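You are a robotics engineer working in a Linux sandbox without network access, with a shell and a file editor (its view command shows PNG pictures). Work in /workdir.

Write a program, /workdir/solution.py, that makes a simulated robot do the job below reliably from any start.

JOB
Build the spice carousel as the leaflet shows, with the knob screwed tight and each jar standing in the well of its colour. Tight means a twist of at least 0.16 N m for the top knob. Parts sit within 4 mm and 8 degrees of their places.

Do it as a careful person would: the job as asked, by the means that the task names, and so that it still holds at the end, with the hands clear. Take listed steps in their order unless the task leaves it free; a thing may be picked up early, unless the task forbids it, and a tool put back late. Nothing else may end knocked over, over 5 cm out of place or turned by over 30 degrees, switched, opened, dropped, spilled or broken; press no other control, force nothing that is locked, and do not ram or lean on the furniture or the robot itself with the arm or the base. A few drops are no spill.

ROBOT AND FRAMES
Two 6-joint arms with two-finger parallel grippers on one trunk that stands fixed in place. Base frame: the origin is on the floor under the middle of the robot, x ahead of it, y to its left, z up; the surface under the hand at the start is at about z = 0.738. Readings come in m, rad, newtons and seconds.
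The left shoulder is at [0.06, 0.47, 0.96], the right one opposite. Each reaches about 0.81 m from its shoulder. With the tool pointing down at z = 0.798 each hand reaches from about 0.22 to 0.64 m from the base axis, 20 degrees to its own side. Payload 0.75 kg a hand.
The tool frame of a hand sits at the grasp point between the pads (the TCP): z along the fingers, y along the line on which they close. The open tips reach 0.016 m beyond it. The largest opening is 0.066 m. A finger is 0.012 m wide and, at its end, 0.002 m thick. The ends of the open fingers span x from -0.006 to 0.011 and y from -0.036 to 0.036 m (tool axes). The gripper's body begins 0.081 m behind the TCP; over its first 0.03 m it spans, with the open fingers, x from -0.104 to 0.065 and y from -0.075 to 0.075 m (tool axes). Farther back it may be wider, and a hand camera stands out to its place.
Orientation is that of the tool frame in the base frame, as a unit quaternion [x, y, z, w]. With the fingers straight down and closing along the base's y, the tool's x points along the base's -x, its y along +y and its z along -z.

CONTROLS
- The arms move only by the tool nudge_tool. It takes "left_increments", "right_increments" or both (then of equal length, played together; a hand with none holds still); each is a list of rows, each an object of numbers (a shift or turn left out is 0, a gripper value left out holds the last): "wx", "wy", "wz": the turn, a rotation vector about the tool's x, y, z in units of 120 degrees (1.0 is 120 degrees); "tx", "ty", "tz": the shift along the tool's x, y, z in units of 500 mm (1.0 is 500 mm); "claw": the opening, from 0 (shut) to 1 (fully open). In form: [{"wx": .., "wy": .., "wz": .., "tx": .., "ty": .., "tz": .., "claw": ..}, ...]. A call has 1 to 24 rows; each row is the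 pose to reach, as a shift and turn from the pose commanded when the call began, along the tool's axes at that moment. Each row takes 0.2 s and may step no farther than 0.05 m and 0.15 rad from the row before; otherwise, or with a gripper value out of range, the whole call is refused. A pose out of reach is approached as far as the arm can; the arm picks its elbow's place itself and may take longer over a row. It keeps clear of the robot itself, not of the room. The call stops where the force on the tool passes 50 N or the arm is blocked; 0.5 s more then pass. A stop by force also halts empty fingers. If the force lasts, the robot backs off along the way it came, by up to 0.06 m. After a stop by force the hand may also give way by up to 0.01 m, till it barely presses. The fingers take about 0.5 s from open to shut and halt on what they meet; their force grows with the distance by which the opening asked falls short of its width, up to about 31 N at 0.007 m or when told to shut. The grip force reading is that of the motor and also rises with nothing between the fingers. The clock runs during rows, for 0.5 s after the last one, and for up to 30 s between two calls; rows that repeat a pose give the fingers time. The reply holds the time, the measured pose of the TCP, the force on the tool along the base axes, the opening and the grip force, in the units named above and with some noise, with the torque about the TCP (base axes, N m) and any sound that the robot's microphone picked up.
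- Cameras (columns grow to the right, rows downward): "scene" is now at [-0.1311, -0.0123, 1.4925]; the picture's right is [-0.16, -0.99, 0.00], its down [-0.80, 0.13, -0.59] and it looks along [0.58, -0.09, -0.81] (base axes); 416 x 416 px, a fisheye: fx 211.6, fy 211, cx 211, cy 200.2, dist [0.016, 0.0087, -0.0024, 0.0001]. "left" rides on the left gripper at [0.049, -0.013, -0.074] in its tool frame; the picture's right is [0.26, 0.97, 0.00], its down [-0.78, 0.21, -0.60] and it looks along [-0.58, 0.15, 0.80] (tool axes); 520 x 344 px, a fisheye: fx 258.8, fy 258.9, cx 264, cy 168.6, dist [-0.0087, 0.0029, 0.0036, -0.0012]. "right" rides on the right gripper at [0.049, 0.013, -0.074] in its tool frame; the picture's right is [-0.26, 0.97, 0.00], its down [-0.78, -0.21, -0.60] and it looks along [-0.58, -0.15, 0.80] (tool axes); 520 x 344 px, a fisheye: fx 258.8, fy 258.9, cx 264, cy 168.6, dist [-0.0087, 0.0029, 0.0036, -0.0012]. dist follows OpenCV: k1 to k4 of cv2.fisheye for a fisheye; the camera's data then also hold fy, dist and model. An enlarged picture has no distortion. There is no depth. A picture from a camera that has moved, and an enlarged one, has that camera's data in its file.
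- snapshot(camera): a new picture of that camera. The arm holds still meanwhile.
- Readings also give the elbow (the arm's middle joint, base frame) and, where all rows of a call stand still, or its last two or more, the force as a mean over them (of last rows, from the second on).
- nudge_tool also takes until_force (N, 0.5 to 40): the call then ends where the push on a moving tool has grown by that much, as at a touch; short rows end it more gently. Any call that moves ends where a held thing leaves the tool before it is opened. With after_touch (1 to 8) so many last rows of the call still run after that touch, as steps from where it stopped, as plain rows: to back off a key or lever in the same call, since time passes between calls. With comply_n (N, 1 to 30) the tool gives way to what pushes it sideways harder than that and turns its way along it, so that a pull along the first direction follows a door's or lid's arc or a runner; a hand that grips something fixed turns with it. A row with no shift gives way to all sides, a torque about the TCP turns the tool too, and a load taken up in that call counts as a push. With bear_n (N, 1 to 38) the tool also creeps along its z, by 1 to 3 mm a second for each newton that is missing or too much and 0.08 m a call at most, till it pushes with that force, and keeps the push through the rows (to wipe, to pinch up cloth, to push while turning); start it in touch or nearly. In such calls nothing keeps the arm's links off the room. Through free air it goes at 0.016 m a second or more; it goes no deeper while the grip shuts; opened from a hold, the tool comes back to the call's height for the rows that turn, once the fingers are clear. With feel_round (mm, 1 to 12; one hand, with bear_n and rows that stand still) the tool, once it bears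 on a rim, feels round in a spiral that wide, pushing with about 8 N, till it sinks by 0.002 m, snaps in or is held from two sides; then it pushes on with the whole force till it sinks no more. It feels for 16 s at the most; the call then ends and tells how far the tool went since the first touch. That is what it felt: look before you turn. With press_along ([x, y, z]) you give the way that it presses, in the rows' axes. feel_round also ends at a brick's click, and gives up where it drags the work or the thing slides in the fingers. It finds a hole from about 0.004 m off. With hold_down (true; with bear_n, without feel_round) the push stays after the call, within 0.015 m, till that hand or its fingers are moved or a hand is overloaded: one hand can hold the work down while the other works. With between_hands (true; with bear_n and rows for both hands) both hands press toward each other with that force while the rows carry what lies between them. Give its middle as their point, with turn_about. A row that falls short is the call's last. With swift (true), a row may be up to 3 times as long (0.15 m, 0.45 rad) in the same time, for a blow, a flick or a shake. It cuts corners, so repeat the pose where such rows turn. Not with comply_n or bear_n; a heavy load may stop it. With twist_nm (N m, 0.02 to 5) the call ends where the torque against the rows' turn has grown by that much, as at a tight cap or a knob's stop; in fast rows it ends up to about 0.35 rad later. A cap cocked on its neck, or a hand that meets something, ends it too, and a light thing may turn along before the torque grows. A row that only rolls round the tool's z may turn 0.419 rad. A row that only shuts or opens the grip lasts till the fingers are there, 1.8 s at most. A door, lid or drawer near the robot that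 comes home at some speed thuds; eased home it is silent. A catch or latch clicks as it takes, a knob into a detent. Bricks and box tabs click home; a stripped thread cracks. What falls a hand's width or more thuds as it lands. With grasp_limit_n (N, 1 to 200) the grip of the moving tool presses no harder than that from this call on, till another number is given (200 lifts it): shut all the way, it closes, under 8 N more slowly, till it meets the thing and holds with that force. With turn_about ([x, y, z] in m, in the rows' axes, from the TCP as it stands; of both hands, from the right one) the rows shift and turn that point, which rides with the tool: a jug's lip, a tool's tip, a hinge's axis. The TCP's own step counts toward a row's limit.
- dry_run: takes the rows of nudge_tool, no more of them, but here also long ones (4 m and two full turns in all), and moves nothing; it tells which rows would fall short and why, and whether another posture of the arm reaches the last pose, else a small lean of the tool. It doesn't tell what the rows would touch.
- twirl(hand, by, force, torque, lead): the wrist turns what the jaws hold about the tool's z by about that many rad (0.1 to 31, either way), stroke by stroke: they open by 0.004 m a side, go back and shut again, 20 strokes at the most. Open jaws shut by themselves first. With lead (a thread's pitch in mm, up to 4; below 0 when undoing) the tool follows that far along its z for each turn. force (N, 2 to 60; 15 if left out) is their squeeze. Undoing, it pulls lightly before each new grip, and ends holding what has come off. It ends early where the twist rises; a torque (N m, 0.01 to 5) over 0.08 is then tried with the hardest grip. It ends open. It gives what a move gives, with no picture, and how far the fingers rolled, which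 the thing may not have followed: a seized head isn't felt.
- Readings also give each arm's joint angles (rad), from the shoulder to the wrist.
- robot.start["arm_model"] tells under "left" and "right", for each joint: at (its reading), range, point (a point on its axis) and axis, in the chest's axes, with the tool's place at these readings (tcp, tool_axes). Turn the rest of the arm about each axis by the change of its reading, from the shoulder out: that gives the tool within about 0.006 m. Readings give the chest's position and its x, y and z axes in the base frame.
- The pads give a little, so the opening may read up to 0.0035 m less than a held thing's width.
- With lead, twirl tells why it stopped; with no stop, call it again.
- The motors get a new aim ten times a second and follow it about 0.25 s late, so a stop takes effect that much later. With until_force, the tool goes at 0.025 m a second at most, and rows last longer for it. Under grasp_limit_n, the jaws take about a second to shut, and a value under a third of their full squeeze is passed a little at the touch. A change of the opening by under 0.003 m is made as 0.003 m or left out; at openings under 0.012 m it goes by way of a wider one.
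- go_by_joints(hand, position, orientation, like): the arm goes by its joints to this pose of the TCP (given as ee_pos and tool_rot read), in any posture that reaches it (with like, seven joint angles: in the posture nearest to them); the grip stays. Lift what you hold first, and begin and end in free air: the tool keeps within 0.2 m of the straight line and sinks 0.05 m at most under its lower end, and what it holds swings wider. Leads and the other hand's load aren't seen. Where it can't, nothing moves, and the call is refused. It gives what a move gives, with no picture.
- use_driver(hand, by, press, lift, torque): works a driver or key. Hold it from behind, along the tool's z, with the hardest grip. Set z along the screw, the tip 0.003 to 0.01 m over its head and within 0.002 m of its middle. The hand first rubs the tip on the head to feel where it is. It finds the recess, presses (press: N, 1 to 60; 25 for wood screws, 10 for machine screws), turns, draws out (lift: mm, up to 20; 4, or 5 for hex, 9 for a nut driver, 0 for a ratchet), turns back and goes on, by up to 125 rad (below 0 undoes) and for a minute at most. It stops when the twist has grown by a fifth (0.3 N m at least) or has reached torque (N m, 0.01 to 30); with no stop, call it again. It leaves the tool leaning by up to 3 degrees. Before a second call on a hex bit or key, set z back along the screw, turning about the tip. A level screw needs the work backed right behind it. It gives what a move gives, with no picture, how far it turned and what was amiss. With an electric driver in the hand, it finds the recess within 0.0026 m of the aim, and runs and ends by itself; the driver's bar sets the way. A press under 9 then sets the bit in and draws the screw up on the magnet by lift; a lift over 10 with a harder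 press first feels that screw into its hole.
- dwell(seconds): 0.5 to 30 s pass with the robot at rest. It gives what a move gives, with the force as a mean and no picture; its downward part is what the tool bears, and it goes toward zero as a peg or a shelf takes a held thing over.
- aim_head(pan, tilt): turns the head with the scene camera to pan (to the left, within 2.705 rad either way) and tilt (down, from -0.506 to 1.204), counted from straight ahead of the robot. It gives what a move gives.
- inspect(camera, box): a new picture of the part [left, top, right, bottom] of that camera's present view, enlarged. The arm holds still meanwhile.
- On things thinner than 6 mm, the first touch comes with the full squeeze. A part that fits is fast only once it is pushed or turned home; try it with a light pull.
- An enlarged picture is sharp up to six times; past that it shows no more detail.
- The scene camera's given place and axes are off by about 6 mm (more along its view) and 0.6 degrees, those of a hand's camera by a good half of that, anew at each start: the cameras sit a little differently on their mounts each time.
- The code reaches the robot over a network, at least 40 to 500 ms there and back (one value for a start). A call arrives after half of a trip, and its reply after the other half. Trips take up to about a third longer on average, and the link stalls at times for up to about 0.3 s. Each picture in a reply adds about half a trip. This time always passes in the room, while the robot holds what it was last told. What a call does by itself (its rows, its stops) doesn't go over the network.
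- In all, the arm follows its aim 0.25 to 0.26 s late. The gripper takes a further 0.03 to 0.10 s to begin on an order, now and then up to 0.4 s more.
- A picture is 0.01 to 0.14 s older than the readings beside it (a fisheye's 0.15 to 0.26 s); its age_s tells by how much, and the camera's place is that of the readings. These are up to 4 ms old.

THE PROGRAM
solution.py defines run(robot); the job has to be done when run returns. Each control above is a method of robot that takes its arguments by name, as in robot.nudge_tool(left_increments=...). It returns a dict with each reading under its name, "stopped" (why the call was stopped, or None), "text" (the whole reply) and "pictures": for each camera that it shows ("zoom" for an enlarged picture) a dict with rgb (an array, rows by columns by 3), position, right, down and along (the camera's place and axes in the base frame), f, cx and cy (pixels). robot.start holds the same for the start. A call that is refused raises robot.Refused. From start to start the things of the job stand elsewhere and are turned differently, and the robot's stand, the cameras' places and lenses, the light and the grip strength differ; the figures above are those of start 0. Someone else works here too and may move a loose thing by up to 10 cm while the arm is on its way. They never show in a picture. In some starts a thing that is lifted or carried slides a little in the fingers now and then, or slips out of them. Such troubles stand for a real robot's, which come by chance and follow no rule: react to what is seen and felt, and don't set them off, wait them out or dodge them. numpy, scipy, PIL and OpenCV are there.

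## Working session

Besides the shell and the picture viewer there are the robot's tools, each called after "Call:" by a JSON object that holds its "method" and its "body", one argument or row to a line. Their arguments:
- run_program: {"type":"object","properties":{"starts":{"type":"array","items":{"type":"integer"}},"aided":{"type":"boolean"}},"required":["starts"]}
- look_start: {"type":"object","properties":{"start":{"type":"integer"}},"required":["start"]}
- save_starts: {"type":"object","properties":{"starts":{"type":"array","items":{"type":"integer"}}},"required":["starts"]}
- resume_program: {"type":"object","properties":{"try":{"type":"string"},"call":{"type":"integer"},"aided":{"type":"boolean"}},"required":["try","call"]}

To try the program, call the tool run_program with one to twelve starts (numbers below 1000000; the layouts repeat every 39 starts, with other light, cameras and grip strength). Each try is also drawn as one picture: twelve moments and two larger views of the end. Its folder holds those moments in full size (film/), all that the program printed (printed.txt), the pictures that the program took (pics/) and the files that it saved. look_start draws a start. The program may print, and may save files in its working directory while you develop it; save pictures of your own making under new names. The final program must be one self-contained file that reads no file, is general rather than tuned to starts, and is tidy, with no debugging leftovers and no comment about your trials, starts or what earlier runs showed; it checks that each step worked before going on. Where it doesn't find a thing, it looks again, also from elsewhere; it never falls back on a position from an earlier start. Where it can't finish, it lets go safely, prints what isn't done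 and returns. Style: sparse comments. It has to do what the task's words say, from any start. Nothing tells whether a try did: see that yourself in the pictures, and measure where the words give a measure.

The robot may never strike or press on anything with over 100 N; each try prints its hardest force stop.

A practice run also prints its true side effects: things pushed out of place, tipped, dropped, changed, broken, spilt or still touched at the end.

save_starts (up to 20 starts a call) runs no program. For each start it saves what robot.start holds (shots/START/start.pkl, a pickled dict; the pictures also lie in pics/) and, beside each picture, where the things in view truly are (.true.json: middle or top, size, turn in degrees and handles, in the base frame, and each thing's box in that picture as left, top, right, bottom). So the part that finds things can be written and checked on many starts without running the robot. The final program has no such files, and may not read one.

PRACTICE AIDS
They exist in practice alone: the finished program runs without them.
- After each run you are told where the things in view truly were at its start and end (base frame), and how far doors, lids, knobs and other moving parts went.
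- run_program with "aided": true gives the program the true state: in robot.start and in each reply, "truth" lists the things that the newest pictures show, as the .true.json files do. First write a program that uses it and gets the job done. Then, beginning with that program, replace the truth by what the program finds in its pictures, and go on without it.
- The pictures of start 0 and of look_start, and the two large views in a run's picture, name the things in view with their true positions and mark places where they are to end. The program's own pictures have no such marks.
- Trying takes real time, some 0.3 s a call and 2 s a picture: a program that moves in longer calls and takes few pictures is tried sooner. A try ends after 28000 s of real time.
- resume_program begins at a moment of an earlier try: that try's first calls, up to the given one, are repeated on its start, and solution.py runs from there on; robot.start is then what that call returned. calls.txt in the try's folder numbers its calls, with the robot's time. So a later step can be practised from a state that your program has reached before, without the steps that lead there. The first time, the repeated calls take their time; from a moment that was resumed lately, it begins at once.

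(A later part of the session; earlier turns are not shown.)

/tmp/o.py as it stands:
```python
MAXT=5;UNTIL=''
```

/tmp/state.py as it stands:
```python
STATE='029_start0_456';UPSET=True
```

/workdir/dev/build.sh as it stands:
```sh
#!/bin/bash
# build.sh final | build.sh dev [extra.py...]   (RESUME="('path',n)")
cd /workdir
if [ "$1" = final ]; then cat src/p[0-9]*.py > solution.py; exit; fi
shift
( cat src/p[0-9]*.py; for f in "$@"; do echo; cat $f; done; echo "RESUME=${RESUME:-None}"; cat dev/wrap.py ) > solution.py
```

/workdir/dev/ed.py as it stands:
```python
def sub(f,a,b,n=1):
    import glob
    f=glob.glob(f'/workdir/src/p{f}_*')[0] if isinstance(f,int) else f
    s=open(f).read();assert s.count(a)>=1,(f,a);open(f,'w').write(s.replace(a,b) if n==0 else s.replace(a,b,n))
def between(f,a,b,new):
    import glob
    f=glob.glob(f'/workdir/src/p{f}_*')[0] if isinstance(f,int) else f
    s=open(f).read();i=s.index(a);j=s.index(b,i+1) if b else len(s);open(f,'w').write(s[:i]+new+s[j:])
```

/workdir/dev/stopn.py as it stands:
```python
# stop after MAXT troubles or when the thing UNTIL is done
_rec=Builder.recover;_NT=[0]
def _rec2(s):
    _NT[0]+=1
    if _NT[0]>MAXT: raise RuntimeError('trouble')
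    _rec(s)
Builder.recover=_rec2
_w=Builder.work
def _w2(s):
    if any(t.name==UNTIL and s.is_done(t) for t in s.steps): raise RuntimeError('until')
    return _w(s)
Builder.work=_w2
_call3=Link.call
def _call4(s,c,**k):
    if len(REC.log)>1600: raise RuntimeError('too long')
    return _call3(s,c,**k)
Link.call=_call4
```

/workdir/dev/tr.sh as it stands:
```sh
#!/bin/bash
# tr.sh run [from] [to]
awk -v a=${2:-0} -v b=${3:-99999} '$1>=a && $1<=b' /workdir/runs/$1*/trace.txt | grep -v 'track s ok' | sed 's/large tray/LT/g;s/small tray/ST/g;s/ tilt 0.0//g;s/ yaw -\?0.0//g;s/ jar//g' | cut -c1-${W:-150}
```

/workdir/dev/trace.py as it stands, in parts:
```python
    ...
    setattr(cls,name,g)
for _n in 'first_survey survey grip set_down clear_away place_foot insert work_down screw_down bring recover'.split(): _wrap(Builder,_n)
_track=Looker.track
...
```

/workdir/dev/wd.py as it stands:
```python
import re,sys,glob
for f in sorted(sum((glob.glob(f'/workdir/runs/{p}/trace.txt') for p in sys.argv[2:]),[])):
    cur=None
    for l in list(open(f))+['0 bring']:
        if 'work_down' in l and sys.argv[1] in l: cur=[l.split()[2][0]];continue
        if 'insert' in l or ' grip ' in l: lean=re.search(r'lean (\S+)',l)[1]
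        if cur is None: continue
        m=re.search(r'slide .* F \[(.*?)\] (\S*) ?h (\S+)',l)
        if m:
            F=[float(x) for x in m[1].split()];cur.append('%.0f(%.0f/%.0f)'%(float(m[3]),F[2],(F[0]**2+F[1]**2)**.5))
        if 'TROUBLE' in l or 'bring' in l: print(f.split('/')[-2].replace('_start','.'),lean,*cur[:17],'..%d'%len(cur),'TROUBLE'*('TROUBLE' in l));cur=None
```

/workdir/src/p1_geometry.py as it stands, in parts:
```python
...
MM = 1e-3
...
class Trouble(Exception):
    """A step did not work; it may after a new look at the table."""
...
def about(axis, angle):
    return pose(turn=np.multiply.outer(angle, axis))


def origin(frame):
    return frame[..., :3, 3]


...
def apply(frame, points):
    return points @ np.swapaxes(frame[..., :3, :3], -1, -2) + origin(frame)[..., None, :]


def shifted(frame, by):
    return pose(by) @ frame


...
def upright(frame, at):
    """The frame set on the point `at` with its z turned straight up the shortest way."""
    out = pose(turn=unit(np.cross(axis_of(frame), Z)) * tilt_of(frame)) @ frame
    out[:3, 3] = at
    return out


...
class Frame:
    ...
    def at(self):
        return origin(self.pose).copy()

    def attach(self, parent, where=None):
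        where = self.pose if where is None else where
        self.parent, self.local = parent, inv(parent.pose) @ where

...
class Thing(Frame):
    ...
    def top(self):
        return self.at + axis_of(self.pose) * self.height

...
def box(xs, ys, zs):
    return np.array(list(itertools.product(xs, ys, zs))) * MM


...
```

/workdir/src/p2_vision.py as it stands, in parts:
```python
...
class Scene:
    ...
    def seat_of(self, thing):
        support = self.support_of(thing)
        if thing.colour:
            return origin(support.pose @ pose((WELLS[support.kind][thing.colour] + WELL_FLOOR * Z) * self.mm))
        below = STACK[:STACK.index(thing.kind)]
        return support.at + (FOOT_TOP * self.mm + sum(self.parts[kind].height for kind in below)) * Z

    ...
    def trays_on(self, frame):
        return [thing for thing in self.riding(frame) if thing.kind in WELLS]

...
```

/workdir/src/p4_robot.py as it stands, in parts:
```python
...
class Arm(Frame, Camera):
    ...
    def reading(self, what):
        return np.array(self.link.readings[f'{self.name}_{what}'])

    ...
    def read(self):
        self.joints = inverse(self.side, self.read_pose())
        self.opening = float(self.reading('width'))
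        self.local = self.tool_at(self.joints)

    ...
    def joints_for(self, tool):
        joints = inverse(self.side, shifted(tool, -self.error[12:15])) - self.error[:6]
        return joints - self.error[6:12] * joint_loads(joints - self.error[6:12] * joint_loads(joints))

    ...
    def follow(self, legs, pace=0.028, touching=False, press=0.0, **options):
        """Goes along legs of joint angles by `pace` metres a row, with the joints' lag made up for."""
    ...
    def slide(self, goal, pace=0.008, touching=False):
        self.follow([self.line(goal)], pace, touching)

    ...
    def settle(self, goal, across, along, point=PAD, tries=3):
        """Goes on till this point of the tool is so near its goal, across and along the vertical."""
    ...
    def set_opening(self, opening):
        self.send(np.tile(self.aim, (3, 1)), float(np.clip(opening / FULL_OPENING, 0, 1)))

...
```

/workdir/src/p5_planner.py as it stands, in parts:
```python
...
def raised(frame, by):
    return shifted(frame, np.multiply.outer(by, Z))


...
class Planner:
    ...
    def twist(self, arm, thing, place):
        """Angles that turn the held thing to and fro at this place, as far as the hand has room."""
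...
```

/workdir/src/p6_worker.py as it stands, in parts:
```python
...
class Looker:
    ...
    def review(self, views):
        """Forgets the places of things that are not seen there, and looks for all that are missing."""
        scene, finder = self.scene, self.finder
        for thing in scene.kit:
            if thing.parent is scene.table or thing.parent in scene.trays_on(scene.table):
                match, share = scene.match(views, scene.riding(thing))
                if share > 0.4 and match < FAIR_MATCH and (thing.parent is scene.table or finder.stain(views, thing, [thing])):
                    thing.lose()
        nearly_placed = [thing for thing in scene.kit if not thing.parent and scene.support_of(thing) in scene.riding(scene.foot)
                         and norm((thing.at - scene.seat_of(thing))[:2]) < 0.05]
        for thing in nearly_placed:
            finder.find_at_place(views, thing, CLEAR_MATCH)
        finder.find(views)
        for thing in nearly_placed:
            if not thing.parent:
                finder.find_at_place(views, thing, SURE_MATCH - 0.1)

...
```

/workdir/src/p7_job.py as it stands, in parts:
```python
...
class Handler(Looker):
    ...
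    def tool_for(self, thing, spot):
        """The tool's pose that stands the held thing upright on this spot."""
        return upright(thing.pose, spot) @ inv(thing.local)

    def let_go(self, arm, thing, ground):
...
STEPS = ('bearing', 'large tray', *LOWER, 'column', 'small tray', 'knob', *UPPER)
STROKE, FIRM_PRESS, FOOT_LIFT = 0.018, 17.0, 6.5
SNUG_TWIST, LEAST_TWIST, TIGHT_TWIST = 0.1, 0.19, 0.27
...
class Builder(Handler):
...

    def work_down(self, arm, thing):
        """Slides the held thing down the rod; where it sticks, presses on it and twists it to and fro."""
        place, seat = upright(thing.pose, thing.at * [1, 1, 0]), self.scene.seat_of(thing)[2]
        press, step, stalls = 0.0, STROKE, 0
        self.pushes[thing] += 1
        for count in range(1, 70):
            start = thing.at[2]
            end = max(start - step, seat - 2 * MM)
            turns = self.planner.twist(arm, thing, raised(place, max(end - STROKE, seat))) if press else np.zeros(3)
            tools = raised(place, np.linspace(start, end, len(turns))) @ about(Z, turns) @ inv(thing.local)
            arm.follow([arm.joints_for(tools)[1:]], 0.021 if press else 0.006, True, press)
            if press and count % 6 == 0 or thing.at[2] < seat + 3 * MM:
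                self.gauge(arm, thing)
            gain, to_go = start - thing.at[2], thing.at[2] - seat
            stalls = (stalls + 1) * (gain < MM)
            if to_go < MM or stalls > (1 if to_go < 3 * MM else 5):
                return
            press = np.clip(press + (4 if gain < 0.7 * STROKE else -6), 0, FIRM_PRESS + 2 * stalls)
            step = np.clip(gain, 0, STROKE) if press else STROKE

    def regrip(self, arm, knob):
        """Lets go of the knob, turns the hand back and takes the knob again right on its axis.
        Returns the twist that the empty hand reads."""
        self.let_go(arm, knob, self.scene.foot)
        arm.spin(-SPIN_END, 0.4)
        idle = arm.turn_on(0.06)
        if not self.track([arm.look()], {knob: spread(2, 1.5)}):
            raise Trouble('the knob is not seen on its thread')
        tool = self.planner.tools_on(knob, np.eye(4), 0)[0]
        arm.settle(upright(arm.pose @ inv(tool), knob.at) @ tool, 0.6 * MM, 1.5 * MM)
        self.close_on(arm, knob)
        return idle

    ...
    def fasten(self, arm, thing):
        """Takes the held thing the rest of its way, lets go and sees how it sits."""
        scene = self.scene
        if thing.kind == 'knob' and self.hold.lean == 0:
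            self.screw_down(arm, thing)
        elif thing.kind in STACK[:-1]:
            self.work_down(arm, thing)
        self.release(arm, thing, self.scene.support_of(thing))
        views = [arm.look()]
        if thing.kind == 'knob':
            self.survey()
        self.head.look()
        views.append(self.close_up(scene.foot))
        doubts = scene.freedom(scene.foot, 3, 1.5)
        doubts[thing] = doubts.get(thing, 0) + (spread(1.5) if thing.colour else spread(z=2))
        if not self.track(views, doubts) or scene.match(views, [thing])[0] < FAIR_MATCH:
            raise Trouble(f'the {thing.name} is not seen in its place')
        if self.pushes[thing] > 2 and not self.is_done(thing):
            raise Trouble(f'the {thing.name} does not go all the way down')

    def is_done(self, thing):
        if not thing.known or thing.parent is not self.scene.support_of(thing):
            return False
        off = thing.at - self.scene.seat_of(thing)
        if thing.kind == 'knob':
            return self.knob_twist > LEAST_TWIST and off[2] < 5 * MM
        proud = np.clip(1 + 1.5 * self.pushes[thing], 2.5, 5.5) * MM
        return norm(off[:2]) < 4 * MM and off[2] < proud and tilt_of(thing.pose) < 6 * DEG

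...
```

```bash
cd /workdir && for k in 'large' column small; do echo $k; python3 dev/wd.py $k '038*' '040*' | cut -c1-150; done; W=170 dev/tr.sh 040_start8 | awk '/bring column/{f=1} f' | head -60
```

```text
large
038.10 49 l 185(1/2) 167(1/3) 148(2/3) 130(2/4) 112(1/1) 92(1/3) 74(2/2) 56(1/6) 37(1/7) 31(7/7) ..11 
038.11 49 l 203(7/1) 182(-2/15) 165(3/0) 148(3/1) 131(2/1) 112(2/3) 96(2/1) 80(1/2) 64(3/3) 49(3/1) 32(3/10) 30(3/1) ..13 
038.12 49 l 208(2/3) 191(2/4) 175(1/4) 159(2/5) 142(1/3) 126(1/4) 110(0/3) 93(1/2) 76(-0/2) 60(1/10) 43(1/4) 34(6/9) 34(-2/12) 33(-2/15) ..15 
038.13 49 l 181(2/2) 165(0/1) 148(2/1) 131(2/2) 114(3/2) 98(3/2) 82(2/1) 65(1/2) 48(2/9) 31(3/12) 30(6/4) 29(-5/14) ..13 
038.14 49 l 192(4/3) 174(3/2) 156(2/1) 138(2/3) 120(2/1) 102(3/2) 83(2/1) 65(2/2) 47(1/2) 31(6/11) 31(6/1) 31(-2/12) ..13 
038.15 49 l 199(-0/2) 182(2/1) 164(2/1) 146(1/1) 129(2/1) 111(0/1) 93(1/1) 74(1/1) 57(1/2) 39(2/10) 32(6/14) ..12 
038.2 49 l 178(2/3) 162(3/4) 143(3/2) 126(1/3) 109(2/3) 93(2/4) 75(2/3) 58(2/4) 41(2/6) 31(7/10) 30(11/8) 29(13/5) ..13 
038.8 49 l 182(3/4) 165(3/3) 148(3/3) 131(2/3) 115(2/2) 98(2/4) 81(2/3) 64(2/4) 47(3/7) 31(5/10) 31(7/3) 31(8/7) ..13 
038.8 49 l 32(11/18) 32(9/9) 31(13/6) ..4 
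038.8 49 l 32(11/18) 32(9/9) 32(14/9) 31(20/8) 30(25/10) 29(28/11) ..7 
038.8 49 l 33(13/19) 33(8/6) 32(14/6) 32(20/8) 31(25/10) 30(29/12) ..7 
038.8 49 l 33(11/16) 33(10/8) 33(14/5) 32(20/6) 32(25/8) 31(30/11) ..7 
038.8 49 l 34(12/9) 34(8/8) 33(14/8) 33(18/5) 33(22/8) 32(28/9) ..7 
038.8 49 r 34(14/15) 34(-0/12) 34(3/12) 34(10/11) 33(12/13) 30(16/12) ..7 
038.8 49 l 34(11/13) 34(9/8) 34(14/7) 33(19/5) 32(24/8) 31(28/9) ..7 
038.8 49 l 34(16/20) 34(9/9) 34(14/7) 34(21/8) 33(24/7) 32(29/10) ..7 
038.8 49 l 35(14/20) 35(7/7) 35(13/6) 35(20/7) 34(24/8) 34(29/10) ..7 
038.8 49 l 35(13/18) 35(9/9) 35(13/7) 35(20/7) 34(23/8) 33(29/10) ..7 
038.8 49 l 36(16/18) 37(8/7) 37(12/5) 36(17/5) 36(24/8) 34(28/10) ..7 
038.8 49 l 37(17/24) 37(11/12) 37(16/8) 36(20/8) 36(25/7) 35(31/12) ..7 
038.8 49 l 37(18/23) 38(9/7) 37(14/7) 37(18/7) 36(25/8) 36(30/10) ..7 
038.8 49 r 38(22/24) 38(-1/11) 38(2/14) 38(7/12) 37(13/10) 35(16/9) ..7 
038.8 49 l 38(16/18) 38(8/8) 38(12/5) 38(19/6) 37(24/8) 36(29/9) ..7 
038.8 49 l 38(19/22) 39(6/6) 38(13/6) 38(19/6) 37(24/9) 36(29/11) ..7 
038.8 49 l 39(19/21) 39(9/7) 39(12/6) 39(18/4) 38(24/9) 37(29/11) ..7 
038.8 49 l 40(22/24) 40(9/11) 39(16/6) 39(19/6) 39(25/9) 38(30/10) ..7 
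038.8 49 l 40(21/25) 40(8/6) 40(13/6) 39(21/8) 39(24/9) 38(30/11) ..7 
038.8 49 r 41(21/20) 41(-1/11) 41(3/13) 40(7/12) 40(12/13) 38(14/12) 39(13/13) 37(16/8) 36(18/6) 35(16/8) 35(18/9) 33(21/6) 40(24/9) 40(27/8) 40(30/8)
038.8 49 r 41(22/23) 41(0/10) 41(3/12) 41(8/10) 39(11/11) 39(15/8) 40(18/7) 40(18/6) 38(18/6) 38(17/7) 38(18/7) 35(19/8) 38(22/9) 38(20/4) 38(19/6) 38
038.8 49 l 41(22/24) 41(-2/17) 41(2/17) 41(7/16) 40(12/14) 39(18/13) ..7 
038.8 49 l 41(21/26) 41(-4/17) 41(2/14) 41(6/15) 41(12/15) 40(20/12) ..7 
038.8 49 l 41(21/27) 42(-1/13) 42(2/14) 41(6/16) 41(13/13) 40(19/12) ..7 
038.8 49 l 41(20/20) 42(-0/14) 42(4/14) 41(7/15) 41(12/14) 40(20/10) ..7 
038.8 49 l 42(19/18) 42(-2/16) 42(1/16) 42(7/11) 42(13/12) 41(21/13) ..7 
038.8 49 l 42(20/19) 43(-3/16) 42(1/17) 42(6/15) 42(12/14) 41(19/12) ..7 
038.8 49 l 42(23/27) 43(-2/15) 43(2/17) 42(7/15) 42(13/13) 42(18/11) ..7 
038.8 49 l 43(20/16) 43(-2/15) 43(2/16) 43(6/15) 42(11/16) 42(18/12) ..7 
038.8 49 l 43(21/18) 43(-3/17) 43(2/15) 43(7/16) 42(13/13) 42(20/10) ..7 
038.8 49 l 43(22/20) 44(-2/16) 44(2/14) 43(7/15) 43(11/14) 42(21/11) ..7 
038.8 49 l 44(23/19) 44(-1/14) 44(1/18) 44(7/15) 43(13/13) 43(18/12) ..7 
038.8 49 l 44(20/15) 45(-2/15) 44(1/17) 44(6/13) 44(12/12) 43(19/11) ..7 
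038.8 49 l 45(24/25) 45(-2/15) 45(3/14) 44(10/12) 44(14/12) 44(19/10) ..7 
038.8 49 l 44(20/17) 45(-2/14) 44(2/14) 45(7/15) 44(13/13) 43(19/11) ..7 
038.8 49 l 45(22/16) 45(-3/16) 45(2/15) 45(7/16) 45(12/16) 44(18/12) ..7 
038.8 49 r 46(22/18) 46(5/3) 46(12/3) 45(19/5) 45(26/9) 45(32/9) ..7 
038.8 49 l 45(22/18) 46(-2/13) 46(1/15) 45(6/15) 45(12/14) 44(17/12) ..7 
038.8 49 l 45(22/17) 46(-2/15) 45(1/16) 45(8/14) 45(12/12) 44(17/12) ..7 
038.8 49 l 45(23/22) 46(-2/14) 46(2/14) 45(7/13) 45(11/14) 44(19/11) ..7 
038.8 49 l 45(25/24) 46(-3/17) 46(1/17) 46(6/15) 45(11/14) 44(20/9) ..7 
038.8 49 l 45(26/28) 46(-2/14) 46(1/14) 45(7/14) 45(11/15) 44(19/11) ..7 
038.8 49 l 45(24/23) 46(-2/14) 46(3/14) 46(7/15) 45(12/12) 45(17/13) ..7 
038.8 49 l 45(25/28) 46(-1/11) 46(4/12) 46(6/15) 45(12/12) 44(19/11) ..7 
038.8 49 l 46(25/24) 46(-1/12) 46(3/13) 46(8/13) 45(13/13) 45(21/10) ..7 
038.8 49 r 46(21/18) 46(7/3) 46(11/2) 46(18/2) 46(25/7) 45(29/10) ..7 
038.8 49 l 46(26/29) 47(-1/10) 46(3/11) 46(8/13) 45(11/14) 45(18/11) ..7 
038.8 49 r 46(26/27) 46(7/5) 46(11/4) 46(17/4) 46(24/5) 45(29/9) ..7 
038.8 49 r 46(24/25) 46(6/5) 46(12/4) 46(17/2) 45(23/7) 45(28/9) ..7 
038.8 49 l 45(24/25) 46(-1/12) 46(2/13) 45(8/12) 45(13/11) 44(19/11) ..7 
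038.8 49 l 46(24/20) 46(-1/12) 46(3/12) 46(7/15) 45(13/14) 45(16/11) ..7 
038.8 49 l 46(24/21) 46(-0/11) 46(2/12) 46(8/12) 45(13/12) 45(19/8) ..7 
038.8 49 r 46(24/27) 46(6/3) 46(11/2) 46(17/3) 46(25/6) 45(29/10) ..7 
038.8 49 l 46(25/24) 46(-4/13) 46(1/14) 46(8/13) 45(12/14) 45(20/11) ..7 
038.8 49 l 46(27/26) 46(-1/12) 46(5/11) 46(8/13) 45(13/12) 45(21/9) ..7 
038.8 49 r 46(22/19) 46(7/5) 46(12/4) 46(17/3) 46(23/6) 45(28/8) ..7 
038.8 49 l 46(23/20) 46(-1/13) 46(3/11) 46(8/13) 45(12/12) 45(19/10) ..7 
038.8 49 r 46(24/24) 46(8/6) 46(12/4) 46(17/3) 46(24/8) 45(29/9) ..7 
038.8 49 l 46(27/30) 46(1/9) 46(2/12) 46(8/12) 45(12/11) 44(20/8) ..7 
038.8 49 r 46(22/19) 46(7/3) 46(11/2) 46(19/4) 45(23/6) 45(29/9) ..7 
038.8 49 l 46(27/29) 46(-3/15) 45(2/14) 45(7/14) 45(12/13) 44(19/11) ..7 
038.8 49 l 45(25/21) 46(-1/12) 46(1/14) 45(6/15) 45(12/14) 44(18/11) ..7 
038.8 49 r 46(24/22) 46(7/4) 46(13/4) 46(18/2) 45(24/6) 45(30/9) ..7 
038.8 49 r 45(26/24) 46(8/5) 46(12/4) 45(18/5) 45(25/7) 44(30/9) ..7 
038.8 49 l 45(25/28) 46(-1/13) 45(1/15) 45(7/13) 44(11/14) 44(20/10) ..7 
038.8 49 l 45(25/27) 46(-0/11) 45(2/12) 45(8/12) 43(12/12) 41(15/8) 42(14/13) 40(16/7) 38(18/6) 38(18/6) 38(19/5) 38(21/8) 45(22/10) 44(28/10) 44(29/1
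038.8 49 r 46(25/25) 46(6/3) 46(12/3) 46(17/5) 45(24/6) 45(31/10) ..7 
038.8 49 r 45(25/27) 46(8/7) 46(12/4) 45(19/4) 45(25/7) 44(29/8) ..7 
038.8 49 r 45(22/16) 46(6/3) 45(11/2) 45(19/5) 45(25/6) 44(30/10) ..7 
038.8 49 r 45(26/30) 45(10/6) 45(13/6) 45(19/6) 45(23/8) 44(30/9) ..7 
038.8 49 l 45(26/28) 45(-1/14) 45(2/14) 44(6/13) 44(13/14) 42(17/11) ..7 
038.8 49 l 45(27/27) 45(1/10) 45(2/13) 45(9/10) 44(13/10) 44(20/10) ..7 
038.8 49 r 45(25/23) 45(10/6) 45(12/4) 45(18/6) 44(24/8) 43(30/8) ..7 
038.8 49 l 45(25/26) 45(-1/12) 45(3/12) 44(8/12) 44(13/11) 43(18/9) ..7 
038.8 49 r 45(23/18) 46(8/5) 45(13/4) 45(19/6) 45(23/8) 43(28/8) ..7 
038.8 49 l 45(26/28) 46(-2/16) 45(3/15) 45(8/13) 45(12/12) 44(17/11) ..7 
038.8 49 r 45(23/17) 46(7/4) 45(14/4) 45(18/4) 44(24/7) 43(30/8) ..7 
038.8 49 r 45(24/21) 45(7/3) 45(13/3) 45(18/2) 44(23/7) 44(30/8) ..7 
038.8 49 r 45(24/23) 45(6/4) 45(13/3) 44(17/3) 44(24/6) 44(28/8) ..7 
038.8 49 l 45(26/28) 45(-1/10) 45(3/11) 44(8/12) 43(13/11) 42(15/9) 43(16/9) 42(18/4) 40(18/7) 40(18/6) 40(19/6) 38(21/8) 42(22/10) 42(18/6) 42(21/5) 
038.8 49 l 45(25/26) 45(0/12) 45(3/12) 45(7/13) 44(12/12) 44(17/11) ..7 
038.8 49 r 45(24/23) 45(6/4) 45(11/2) 44(19/6) 44(25/7) 43(28/8) ..7 
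038.8 49 l 45(26/25) 45(1/9) 45(3/13) 44(7/13) 44(16/9) 43(19/11) ..7 
038.8 49 r 45(23/22) 45(8/4) 45(13/4) 44(18/4) 44(24/6) 41(28/8) ..7 
038.8 49 l 44(26/25) 45(1/8) 45(2/12) 44(7/13) 44(14/10) 43(21/10) ..7 
038.8 49 l 45(28/30) 46(-3/16) 45(1/15) 45(6/15) 45(13/14) 44(19/11) ..7 
038.8 49 r 45(22/18) 46(7/4) 46(12/4) 45(18/5) 44(25/7) 43(28/8) ..7 
038.8 49 r 45(22/18) 45(7/4) 45(12/2) 45(18/6) 45(24/6) 44(30/9) ..7 
038.8 49 r 45(23/19) 46(8/4) 45(13/4) 45(18/4) 45(24/8) 44(30/10) ..7 
038.8 49 l 45(25/23) 46(-1/10) 46(3/13) 45(8/12) 44(15/9) 41(17/11) ..7 
038.8 49 r 45(24/24) 45(8/5) 45(13/4) 45(18/5) 45(24/8) 44(31/10) ..7 
038.8 49 l 45(26/27) 46(-2/14) 45(2/14) 45(8/11) 44(11/12) 43(19/9) ..7 
038.8 49 r 45(24/24) 45(8/5) 45(13/3) 45(18/4) 44(25/7) 44(28/6) ..7 
038.8 49 r 45(22/21) 45(6/3) 45(11/2) 45(18/6) 44(25/7) 44(27/7) ..7 
038.8 49 r 45(24/22) 45(8/4) 44(13/3) 44(19/5) 44(25/9) 44(30/9) ..7 
038.8 49 l 44(27/26) 45(0/12) 45(1/13) 44(8/12) 44(13/11) 41(17/11) ..7 
038.8 49 r 45(24/22) 45(10/5) 45(12/3) 44(19/6) 44(24/8) 43(30/9) ..7 
038.8 49 r 45(25/27) 45(7/6) 45(12/3) 44(20/6) 44(25/8) 44(28/8) ..7 
038.8 49 l 45(26/25) 45(-0/11) 45(3/12) 44(8/13) 43(13/12) 42(18/10) ..7 
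038.8 49 r 45(24/22) 45(6/4) 45(11/2) 45(17/4) 44(24/7) 43(30/9) ..7 
038.8 49 l 45(24/20) 45(-2/12) 45(2/12) 45(8/10) 43(13/10) 43(16/8) 44(17/9) 42(20/10) 41(18/5) 40(19/7) 39(17/7) 38(20/6) 43(18/9) 42(19/3) 42(19/6) 
038.8 49 r 45(26/27) 45(7/4) 45(13/5) 45(18/5) 45(23/6) 43(29/9) ..7 
038.8 49 r 45(26/26) 45(8/5) 45(13/4) 45(19/4) 44(24/6) 44(28/7) ..7 
038.8 49 l 44(27/29) 45(0/9) 45(4/11) 44(8/9) 43(12/11) 42(18/10) ..7 
038.8 49 l 45(27/26) 45(-1/9) 45(2/12) 45(6/13) 44(14/10) 44(18/11) ..7 
038.8 49 r 45(26/25) 46(7/4) 45(12/3) 45(20/5) 44(22/6) 43(28/8) ..7 
038.8 49 r 45(24/19) 45(7/5) 45(13/4) 45(19/6) 45(25/7) 44(29/8) ..7 
038.8 49 r 45(24/22) 46(7/3) 45(11/3) 45(17/4) 45(25/8) 44(30/8) ..7 
038.8 49 l 45(28/29) 45(-2/13) 45(3/11) 45(7/11) 44(13/11) 41(16/10) ..7 
038.8 49 r 45(23/21) 45(7/3) 45(11/3) 45(18/4) 44(25/7) 44(30/9) ..7 
038.8 49 r 45(24/21) 45(6/3) 45(11/3) 45(19/5) 45(23/5) 44(28/8) ..7 
038.8 49 l 45(27/26) 45(-0/10) 45(2/12) 44(8/11) 43(13/10) 42(19/8) ..7 
038.8 49 r 45(23/22) 45(5/5) 45(12/3) 45(18/2) 44(24/7) 43(29/8) ..7 
038.8 49 r 45(23/20) 45(8/3) 45(13/3) 45(17/3) 44(23/5) 42(28/7) ..7 
038.8 49 r 45(26/27) 45(8/7) 44(14/5) 44(19/6) 43(24/6) 43(30/10) ..7 
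040.13 49 l 179(3/2) 161(2/2) 144(3/3) 128(2/2) 112(1/1) 96(2/2) 78(2/2) 61(3/2) 42(2/10) 30(6/9) 30(4/5) 30(-3/13) ..13 
040.17 49 l 190(2/3) 173(3/1) 156(1/1) 138(2/1) 120(2/1) 102(1/1) 85(2/2) 68(2/1) 51(3/1) 34(2/8) 31(4/9) ..12 
040.20 49 l 178(2/3) 161(2/2) 143(2/2) 125(3/1) 108(2/2) 90(2/3) 72(2/1) 55(1/2) 37(2/9) 32(12/19) 32(0/11) 32(-1/16) 30(3/17) 28(11/14) ..15 
040.6 49 l 202(2/1) 184(2/1) 167(2/2) 150(2/1) 132(4/2) 115(3/2) 98(2/1) 80(2/2) 62(2/2) 45(3/10) 32(7/12) ..12 
040.8 49 l 182(2/3) 166(3/4) 150(3/2) 133(2/2) 116(3/3) 98(2/3) 81(3/1) 65(2/3) 47(2/2) 31(4/10) ..11 
column
038.10 27 l 187(3/1) 168(3/1) 150(4/1) 132(4/1) 113(3/1) 94(3/1) 76(5/1) 63(10/4) ..9 
038.11 38 l 190(4/1) 178(7/1) 153(-2/15) 133(4/2) 115(3/1) 95(4/1) 76(4/1) 65(6/2) 65(2/13) ..10 
038.12 27 l 208(4/3) 190(4/2) 173(3/2) 156(4/2) 139(3/3) 122(3/3) 105(3/2) 88(4/2) 71(3/1) 71(6/13) 70(-0/12) ..12 
038.13 27 r 180(4/2) 164(4/3) 150(5/1) 135(4/2) 119(4/2) 102(4/2) 87(5/3) 73(4/4) 62(6/1) 62(4/8) 60(3/14) ..12 
038.14 27 l 192(4/0) 174(4/1) 157(4/2) 139(3/1) 122(4/2) 105(4/1) 88(4/2) 70(4/2) 65(7/4) ..10 
038.15 38 r 200(3/0) 182(4/1) 165(5/3) 147(3/3) 129(4/2) 111(4/1) 93(4/3) 73(4/2) 67(8/3) ..10 
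038.2 27 r 181(3/2) 179(16/5) 170(-0/12) 147(-1/11) 126(-1/11) 108(6/4) 91(5/5) 74(4/2) 62(9/5) 62(6/1) 62(8/5) ..12 
040.13 27 r 180(4/2) 165(4/3) 149(4/1) 133(4/2) 117(3/2) 101(3/1) 84(4/1) 66(4/2) 62(10/2) 62(4/6) 60(3/14) ..12 
040.17 49 l 181(3/1) 162(3/1) 144(4/1) 127(4/1) 109(2/1) 91(3/1) 72(4/1) 64(13/8) 64(16/11) 64(17/7) 64(19/8) 62(23/7) 61(25/8) 61(27/9) 61(29/9) 60(3
040.17 27 r 64(10/8) 65(2/13) 64(6/14) 63(12/6) 62(17/3) ..6 
040.20 27 r 179(4/3) 162(5/3) 145(4/2) 128(4/1) 110(4/1) 92(3/2) 73(4/2) 64(16/7) 64(6/5) 63(6/12) 61(10/13) 57(12/13) 54(14/16) ..14 
040.6 27 r 198(3/1) 180(3/2) 161(4/1) 144(3/3) 126(4/2) 108(4/3) 90(3/2) 72(3/2) 68(10/3) 68(3/5) 68(8/11) ..12 
040.8 27 l 175(4/5) 158(4/2) 140(3/2) 122(3/2) 103(3/3) 84(3/1) 67(4/2) 62(13/2) 63(5/12) 62(6/13) 61(11/14) 60(14/17) 60(18/14) 41(15/14) ..15 TROUBL
small
038.10 14 r 187(1/2) 168(2/1) 150(2/1) 132(3/2) 125(8/2) ..6 
038.11 14 r 192(2/1) 173(2/0) 155(4/1) 136(4/2) 128(8/3) 127(5/7) 127(2/6) ..8 
038.12 27 r 206(-1/19) 188(-0/19) 173(1/3) 158(0/1) 142(1/0) 136(7/7) ..7 
038.13 14 r 178(2/1) 164(12/2) 152(6/4) 130(-1/15) 118(13/1) 118(6/8) ..7 
038.14 27 r 196(2/2) 180(3/1) 170(9/1) 150(-2/11) 134(2/2) 128(7/3) 127(5/6) ..8 
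038.15 14 r 198(0/14) 181(2/1) 163(1/2) 146(1/1) 131(5/2) ..6 
038.2 27 r 181(3/1) 165(3/1) 151(4/3) 137(3/2) 120(3/1) 120(7/2) 120(2/14) ..8 
040.13 14 r 178(2/1) 160(3/1) 143(3/2) 126(5/2) 118(10/2) 118(6/8) 118(8/10) ..8 
040.17 27 r 182(2/1) 165(7/3) 150(6/2) 133(4/1) 124(13/2) 123(9/5) 122(10/9) 123(11/4) ..9 
040.20 14 r 178(3/2) 159(2/2) 140(3/2) 122(2/3) 119(8/1) 120(5/12) 119(7/13) ..8 
040.6 27 r 200(3/2) 183(3/1) 165(4/2) 149(3/1) 133(4/3) 131(11/2) 131(4/10) 131(9/10) ..9 
040.8 27 r 180(2/1) 163(2/1) 146(2/1) 130(3/1) 120(7/1) ..6 
040.8 14 r 120(12/2) 120(3/2) 120(9/12) 119(14/11) 119(17/7) 117(23/14) ..7 
560 bring column
560  grip column left lean 27 at [0.634, 0.143, 0.743] cost 0.3
567   track l ok m 1.00 sh 1.0 ; column [-2.7 -0. -1.7] h -1.7 |T [-4.9 6.4 -5.7] 0
568   settle 1 [-1. -0.3 0.2]
570   track l ok m 0.99 sh 1.0 ; column [-0.3 0.4 -0.4] h -0.4 |T [-5.2 6.8 -4.4] 0
574   settle 4 [0.2 0.4 2.]
575   settle 1 [-0.3 -0.3 -0.5]
576   shut 0.025 32.6
579  track l ok m 0.97 sh 0.8 ; column [0. -0.4 -0.4] tilt 0.7 h 26.9 |T [-3.9 6.1 -4.1] 0
579  insert column left lean 27 at [0.365, -0.023, 0.801] cost 0.9
584   track l ok m 0.98 sh 0.8 ; column [-0.3 -0.2 0.2] tilt 1.4 h 217.2 |T [0.3 3. -0.8] 1
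584   track l ok m 0.83 sh 1.0 ; foot [1. -2. 0.] h -2.0 |T [-0.1 3. -5.7] 0 ; LT [1. -2. 0.] yaw 0.3 h 28.2 |T [-0.1 2. -3.9] 0
587   settle 2 [0.3 -0.1 -0.3]
588   slide [1. 0.7 0.3] F [0.8 -1.7 4.3] h 194.7 |T [-0.2 2.5 -1.3] 0
588  work_down left column
589   slide [-0.3 -0.3 1.7] F [2.5 -3.9 3.6] h 175.0 |T [-0.1 1.9 -2.] 1
590   slide [-0. -0.5 -1.] F [1.4 -1.5 4.2] h 158.0 |T [-1.4 2. -1.] 1
591   slide [-0.2 -0.2 -0.3] F [1.3 -1.9 3.2] h 140.3 |T [-1.4 1.7 -1.7] 1
592   slide [0.2 -0.1 0.2] F [0.3 -1.6 3.4] h 122.1 |T [-1.7 1.6 -1.9] 1
593   slide [0.3 0.2 1.3] F [1.7 -2.1 3.3] h 102.8 |T [-1.8 1.4 -1.2] 1
594   slide [0.6 0.4 0.4] F [0.4 -1. 3.3] h 84.4 |T [-2. 1.1 -1.6] 1
595   slide [0.7 0.5 -0.2] F [1.6 -1.5 3.8] h 66.6 |T [-2.2 1.1 -1.4] 1
596   slide [0.3 1.6 -5.9] F [0.2 1.6 12.7] h 62.4 |T [-1.8 0.8 -1.6] 0
598   slide [0.4 0.6 -4.5] F [6.3 -9.9 4.8] 4.0 h 62.7 |T [-1.7 0.6 -1.3] 1
600   slide [0.8 0.4 0.6] F [7. -11.1 6.] 8.0 h 62.1 |T [-2.4 1. -1.9] 0
602   slide [0.8 0.2 0.2] F [7.2 -11.6 10.9] 12.0 h 61.3 |T [-2.3 1.3 -2.7] 0
604   track l ok m 0.83 sh 0.7 ; column [-1.5 0.5 1.2] tilt 0.9 h 62.6 |T [-3.6 2.1 -1.4] 0
606   slide [2.5 -0.3 2.5] F [9. -14.7 13.5] 16.0 h 60.0 |T [-3.1 1.8 -3.9] 0
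608   track l ok m 0.79 sh 0.6 ; column [0.4 0.3 2.8] tilt 0.9 h 62.8 |T [-2.5 2.4 -1.2] 0
610   slide [2.1 -1.3 2.9] F [7.5 -11.5 18.3] 20.0 h 59.9 |T [-2.6 1.7 -4.1] 0
612   track l ok m 0.75 sh 0.6 ; column [-0.6 -0.6 2.7] tilt 1.1 h 62.5 |T [-3. 1.5 -1.5] 0
614   slide [7.7 -9.9 21.6] F [8. -11.4 15.] 24.0 h 40.7 |T [-8.7 11. -23.3] 0
616   track l LOST m 0.01 sh 0.4 ; column [0. 0. 0.] tilt 2.7 h 40.6 |T [-8.6 11.1 -23.4] 0
616   track l ok m 0.56 sh 0.4 ; - [17.1 -30.3 12.8] yaw 0.1 tilt 158.7 h 97.6 ; column [16.4 -29.9 12.4] yaw 0.1 tilt 7.5 h 53.0 |T [9.1 -20.8 -11.2] 0
623  track l+s LOST m 0.13 sh 9.9 ; foot [0. 0. 0.] h -2.0 |T [6.2 -18.2 -5.7] 0 ; LT [0. 0. 0.] h 28.2 |T [6.2 -18.2 -3.9] 0 ; column [0. 0. 0.] h 58.5 |T [5.2 -18.2 -5.
623  TROUBLE the column is not seen in its place
623 recover
625  slide [0.1 0.1 -0.6] F [5.8 -9.6 -1.6]
625  survey
635   track s LOST m 0.18 sh 17.4 ; foot [0. 0. 0.] h -2.0 |T [2.8 -18.9 -5.7] 0 ; LT [0. 0. 0.] h 28.2 |T [2.8 -18.9 -3.9] 0
635   review foo 0.18/17.4 bea 0.00/0.0 lar 0.18/13.7 col 0.37/3.1 sma 0.80/2.4 kno 0.94/3.1 red 0.07/1.3 yel 0.00/2.0 gre 0.38/2.7 blu 0.13/4.0 whi 0.27/2.6 ora 0.99/2.1
635   FOUND foot [0.36 -0.02 0.74] |T [-2.3 3.8 -3.7] 0
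635   FOUND LT [0.36 -0.02 0.77] |T [-2.3 3.8 -1.9] 0
635 bring ST
635  grip ST right lean 27 at [0.648, -0.271, 0.743] cost 0.2
641   track r ok m 0.94 sh 0.7 ; ST [-0.5 0.1 0.4] h 0.4 |T [-0.2 6. -3.1] 0
642   settle 1 [0.2 0.1 0.8]
644   track r ok m 0.95 sh 0.6 ; ST [-0. 0.2 -0.2] h -0.2 |T [-0.2 6.2 -3.7] 0
646   settle 2 [0. 0.2 0.1]
648   settle 2 [-0.1 1.5 0.7]
649   shut 0.025 32.7
652  track r ok m 0.96 sh 0.6 ; ST [-0.2 0.6 -0.] tilt 0.3 h 22.4 |T [0.1 6.1 -4.] 0
652  insert ST right lean 27 at [0.363, -0.022, 0.862] cost 0.7
658   track r ok m 0.89 sh 0.6 ; ST [-0.2 -0.2 -0.3] yaw -0.2 tilt 0.2 h 219.1 |T [-1.6 4.1 -3.3] 0
658   track r LOST m 0.00 sh 0.0 ; foot [0. 0. 0.] h 0.0 |T [-2.3 3.8 -3.7] 0 ; LT [0. 0. 0.] h 30.2 |T [-2.3 3.8 -1.9] 0
668   settle 7 [-0.2 0.6 -0.2]
669   slide [-0.7 0.4 0.2] F [0.6 1. 2.8] h 196.8 |T [-1.6 3.8 -2.6] 1
669  work_down right ST
670   slide [0. -0.5 -0.8] F [0.5 0.7 2.1] h 179.6 |T [-1.4 3.8 -2.8] 0
671   slide [-0.1 0.1 -1.2] F [0.8 0.4 1.9] h 162.9 |T [-1.2 4.1 -2.6] 0
```

```bash
cd /workdir && grep 'red jar\|review\|TROUBLE\|FOUND' runs/040_start8/trace.txt | awk '$1>380' | cut -c1-250 | head -16
```

```text
384   track l ok m 0.95 sh 1.0 ; red jar [-0.1 -3.2 2.6] yaw -0.0 tilt 0.0 h 2.6 |T [-3.1 1.2 -0.7] 0
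387   track l ok m 0.94 sh 1.0 ; red jar [0.2 -0.6 -0.7] yaw -0.0 tilt 0.0 h -0.7 |T [-2.9 0.6 -4.] 0
394  track l ok m 0.92 sh 0.9 ; red jar [-0.4 -0.7 -0.1] yaw 0.0 tilt 1.0 h 24.3 |T [-2.4 0.9 -3.] 0
394  insert red jar left lean 14 at [0.322, -0.061, 0.779] cost 0.3
398   track l ok m 0.88 sh 0.9 ; red jar [-0.2 -0.1 -0.1] yaw 0.0 tilt 1.2 h 60.0 |T [-1.5 1.5 -2.3] 0
409  track l+s ok m 0.60 sh 3.0 ; foot [2.1 1.6 -3.3] yaw -0.0 tilt 0.0 h -1.8 |T [-1. 3.8 -5.5] 0 ; large tray [2.1 1.6 -3.3] yaw -0.6 tilt 0.0 h 28.4 |T [-1. 2.8 -3.7] 2 ; red jar [1.3 -1. -3.3] yaw -0.6 tilt 0.0 h 33.1 |T [-1.2 1.4 -2.2] 2
623  TROUBLE the column is not seen in its place
635   review foo 0.18/17.4 bea 0.00/0.0 lar 0.18/13.7 col 0.37/3.1 sma 0.80/2.4 kno 0.94/3.1 red 0.07/1.3 yel 0.00/2.0 gre 0.38/2.7 blu 0.13/4.0 whi 0.27/2.6 ora 0.99/2.1 pur 0.93/2.0 bla 0.98/1.4 pin 0.95/2.4
635   FOUND foot [0.36 -0.02 0.74] |T [-2.3 3.8 -3.7] 0
635   FOUND large tray [0.36 -0.02 0.77] |T [-2.3 3.8 -1.9] 0
919   review foo 0.80/9.9 bea 0.00/0.0 lar 0.78/3.2 col 0.00/0.0 sma 0.83/2.7 kno 0.58/4.0 red 0.26/0.5 yel 0.00/0.0 gre 0.00/0.0 blu 0.50/0.8 whi 0.89/1.2 ora 0.99/2.1 pur 0.92/2.0 bla 0.98/1.4 pin 0.95/2.4
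919   FOUND red jar [0.36 -0.08 0.79] |T [-0.4 4.2 9.5] 0
921 bring red jar
921  TROUBLE the place of the red jar is out of reach
933   review foo 0.83/9.7 bea 0.00/0.0 lar 0.81/3.1 col 0.00/0.0 sma 0.83/2.7 kno 0.89/4.0 red 0.99/0.4 yel 0.00/0.0 gre 0.00/0.0 blu 0.53/0.8 whi 0.90/1.2 ora 0.98/2.1 pur 0.93/2.0 bla 0.98/1.4 pin 0.95/2.4
933 bring red jar
```

```bash
cd /workdir && cat > /tmp/e.py <<'E'
exec(open('/workdir/dev/ed.py').read())
sub(6,"thing.parent in scene.trays_on(scene.table):","thing.parent in scene.trays_on(scene.foot)[-1:]:")
between(7,"    def work_down(self","    def regrip(",'''    def stroke(self, arm, thing, place, depth, press, twisting):
        """Takes a thing down the rod by about this depth, and returns how far it went."""
        start, seat = thing.at[2], self.scene.seat_of(thing)[2]
        place = upright(place, origin(place) * [1, 1, 0])
        turns = np.zeros(3)
        if twisting:
            turns = self.planner.twist(arm, thing, raised(place, max(start - depth - STROKE, seat)))
        tools = raised(place, np.linspace(start, start - depth, len(turns))) @ about(Z, turns) @ inv(thing.local)
        arm.follow([arm.joints_for(tools)[1:]], 0.021 if twisting else 0.006, True, press)
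        return start - thing.at[2]

    def slide_down(self, arm, thing):
        """Slides the held thing down the rod; where it catches, presses lightly and twists it to and fro."""
        place, seat, press = thing.pose, self.scene.seat_of(thing)[2], 0.0
        for _ in range(30):
            depth = min(STROKE / 2 if press else STROKE, thing.at[2] - seat + 3 * MM)
            gain = self.stroke(arm, thing, place, max(depth, 3 * MM), press, press > 0)
            press = press + 4 if gain < STROKE / 2 else 0.0
            if thing.at[2] < seat + 5 * MM or press > (0 if thing.kind == 'bearing' else 8):
                return

    def push_home(self, arm, bearing):
        """The bearing may sit tighter on the rod than in the pads, so the fingertips push on its top."""
        place, seat, press, stalls = bearing.pose, self.scene.seat_of(bearing)[2], 0.0, 0
        tool = self.tool_for(bearing, bearing.at)
        self.let_go(arm, bearing, self.scene.foot)
        tips = min(apply(tool, TIP_EDGES), key=lambda edge: edge[2])
        tool = shifted(tool, bearing.top - tips)
        arm.settle(raised(tool, 7 * MM), 1.5 * MM, 2 * MM)
        arm.set_opening(bearing.radius + 2 * MM)
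        arm.slide(tool, touching=True)
        bearing.attach(arm, arm.pose @ inv(tool) @ bearing.pose)
        for _ in range(60):
            gain = self.stroke(arm, bearing, place, STROKE / 3, press, stalls > 0 and bearing.at[2] > seat + 8 * MM)
            firm = arm.reading('wrist_force')[2] > HARDEST_PUSH or press > HARDEST_PUSH
            stalls = (stalls + 1) * (firm and gain < 2 * MM)
            if stalls > 1:
                return
            if bearing.at[2] < seat - 8 * MM or norm((bearing.at - origin(place))[:2]) > 0.012:
                raise Trouble('the fingertips slid off the bearing')
            press = max(press + np.clip(0.5 * (0.012 - gain) / MM, -6, 0 if firm else 4), 0)

''')
sub(7,'''            self.work_down(arm, thing)
''','''            self.pushes[thing] += 1
            self.slide_down(arm, thing)
        if thing.kind == 'bearing':
            self.push_home(arm, thing)
''')
sub(7,"STROKE, FIRM_PRESS, FOOT_LIFT = 0.018, 17.0, 6.5","STROKE, TIP_EDGES = 0.018, box((-6, 6), [0], [16])\nFOOT_LIFT, FIRM_PRESS, HARDEST_PUSH = 6.5, 17.0, 34.0")
sub(7,'''        proud = np.clip(1 + 1.5 * self.pushes[thing], 2.5, 5.5) * MM
''','''        proud = (4 if self.pushes[thing] < 2 else 6) * MM
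''')
sub('/workdir/dev/trace.py','insert work_down','insert slide_down push_home')
sub('/workdir/dev/wd.py',"if 'work_down' in l and sys.argv[1] in l: cur","if 'push_home' in l and cur: cur.append('P')\n        if '_down' in l and 'set_down' not in l and sys.argv[1] in l: cur")
sub('/workdir/dev/wd.py',"cur[:17]","cur[:45]")
E
python3 /tmp/e.py; cat dev/rb.sh dev/snap.py
```

```text
#!/bin/bash
# rb.sh state upset [extra...]
cd /workdir; echo "STATE='$1';UPSET=$2" > /tmp/state.py; shift; shift; dev/build.sh dev dev/trace.py /tmp/state.py dev/resume.py "$@"
# snap.py run call [call...] : saves the program's state after that call
import sys
exec(open('/workdir/dev/replay.py').read())
def state_of(B,G):
    sc=B.scene;nm=lambda f: None if f is None else 'table' if f is sc.table else f.name
    h=B.hold
    return dict(things={t.name:(nm(t.parent),t.local.copy()) for t in sc.kit+[sc.leaflet]},scale=sc.foot.scale,table=sc.table.local.copy(),
        arms={a.name:{k:np.copy(getattr(a,k)) for k in('error','aim','ways','aim_known')} for a in B.arms},lags={a.name:{k:np.copy(v) for k,v in vars(a.lag).items()} for a in B.arms},head=B.head.error.copy(),
        borders=B.planner.borders,work_spot=B.work_spot,knob_twist=getattr(B,'knob_twist',0.0),hold=h and (h.thing.name,h.arm.name,h.lean,h.tool,h.place),
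        readings={**B.link.readings,'pictures':G['REC'].start['pictures']},truth=dict(G['REC'].truth))
def snap(run,calls,hook=None):
    import os
    src=open(f'/workdir/runs/{run}/solution.py').read();G={'__name__':'sol'};os.chdir('/tmp');exec(compile(src,'sol','exec'),G)
    old=pickle.load(open(f'/workdir/runs/{run}/log.pkl','rb'))
    class R:
        start=old[0]
        class Refused(Exception): pass
        def __getattr__(s,n):
            def f(**k):
                i=len(G['REC'].log)
                if i in calls: pickle.dump(state_of(G['B'],G),open(f'/workdir/dev/states/{run}_{i}.pkl','wb'));print('saved',i)
                if i>=max(calls): raise _Stop()
                assert old[1][i][0]==n
                if isinstance(old[1][i][2],str): raise s.Refused(old[1][i][2])
                return old[1][i][2]
            return f
    G['REC']=G['_Rec'](R());G['HOOK']=hook
    try: G['_run'](G['REC'])
    except _Stop: pass
    except RuntimeError:
        i=len(G['REC'].log);pickle.dump(state_of(G['B'],G),open(f'/workdir/dev/states/{run}_{i}.pkl','wb'));print('saved at end',i)
    os.chdir('/workdir');return G
if __name__=='__main__' and len(sys.argv)>2: snap(sys.argv[1],[int(a) for a in sys.argv[2:]])
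```

```bash
cd /workdir && cat > /tmp/e.py <<'E'
exec(open('/workdir/dev/ed.py').read())
sub(7,"if thing.at[2] < seat + 5 * MM or press >","if depth < STROKE and thing.at[2] < seat + 5 * MM or press >")
E
python3 /tmp/e.py; echo "MAXT=2;UNTIL='bearing'" > /tmp/o.py; dev/build.sh dev dev/trace.py /tmp/o.py dev/stopn.py; python3 -c "
exec(open('/workdir/solution.py').read())"
```

```text
(no output)
```

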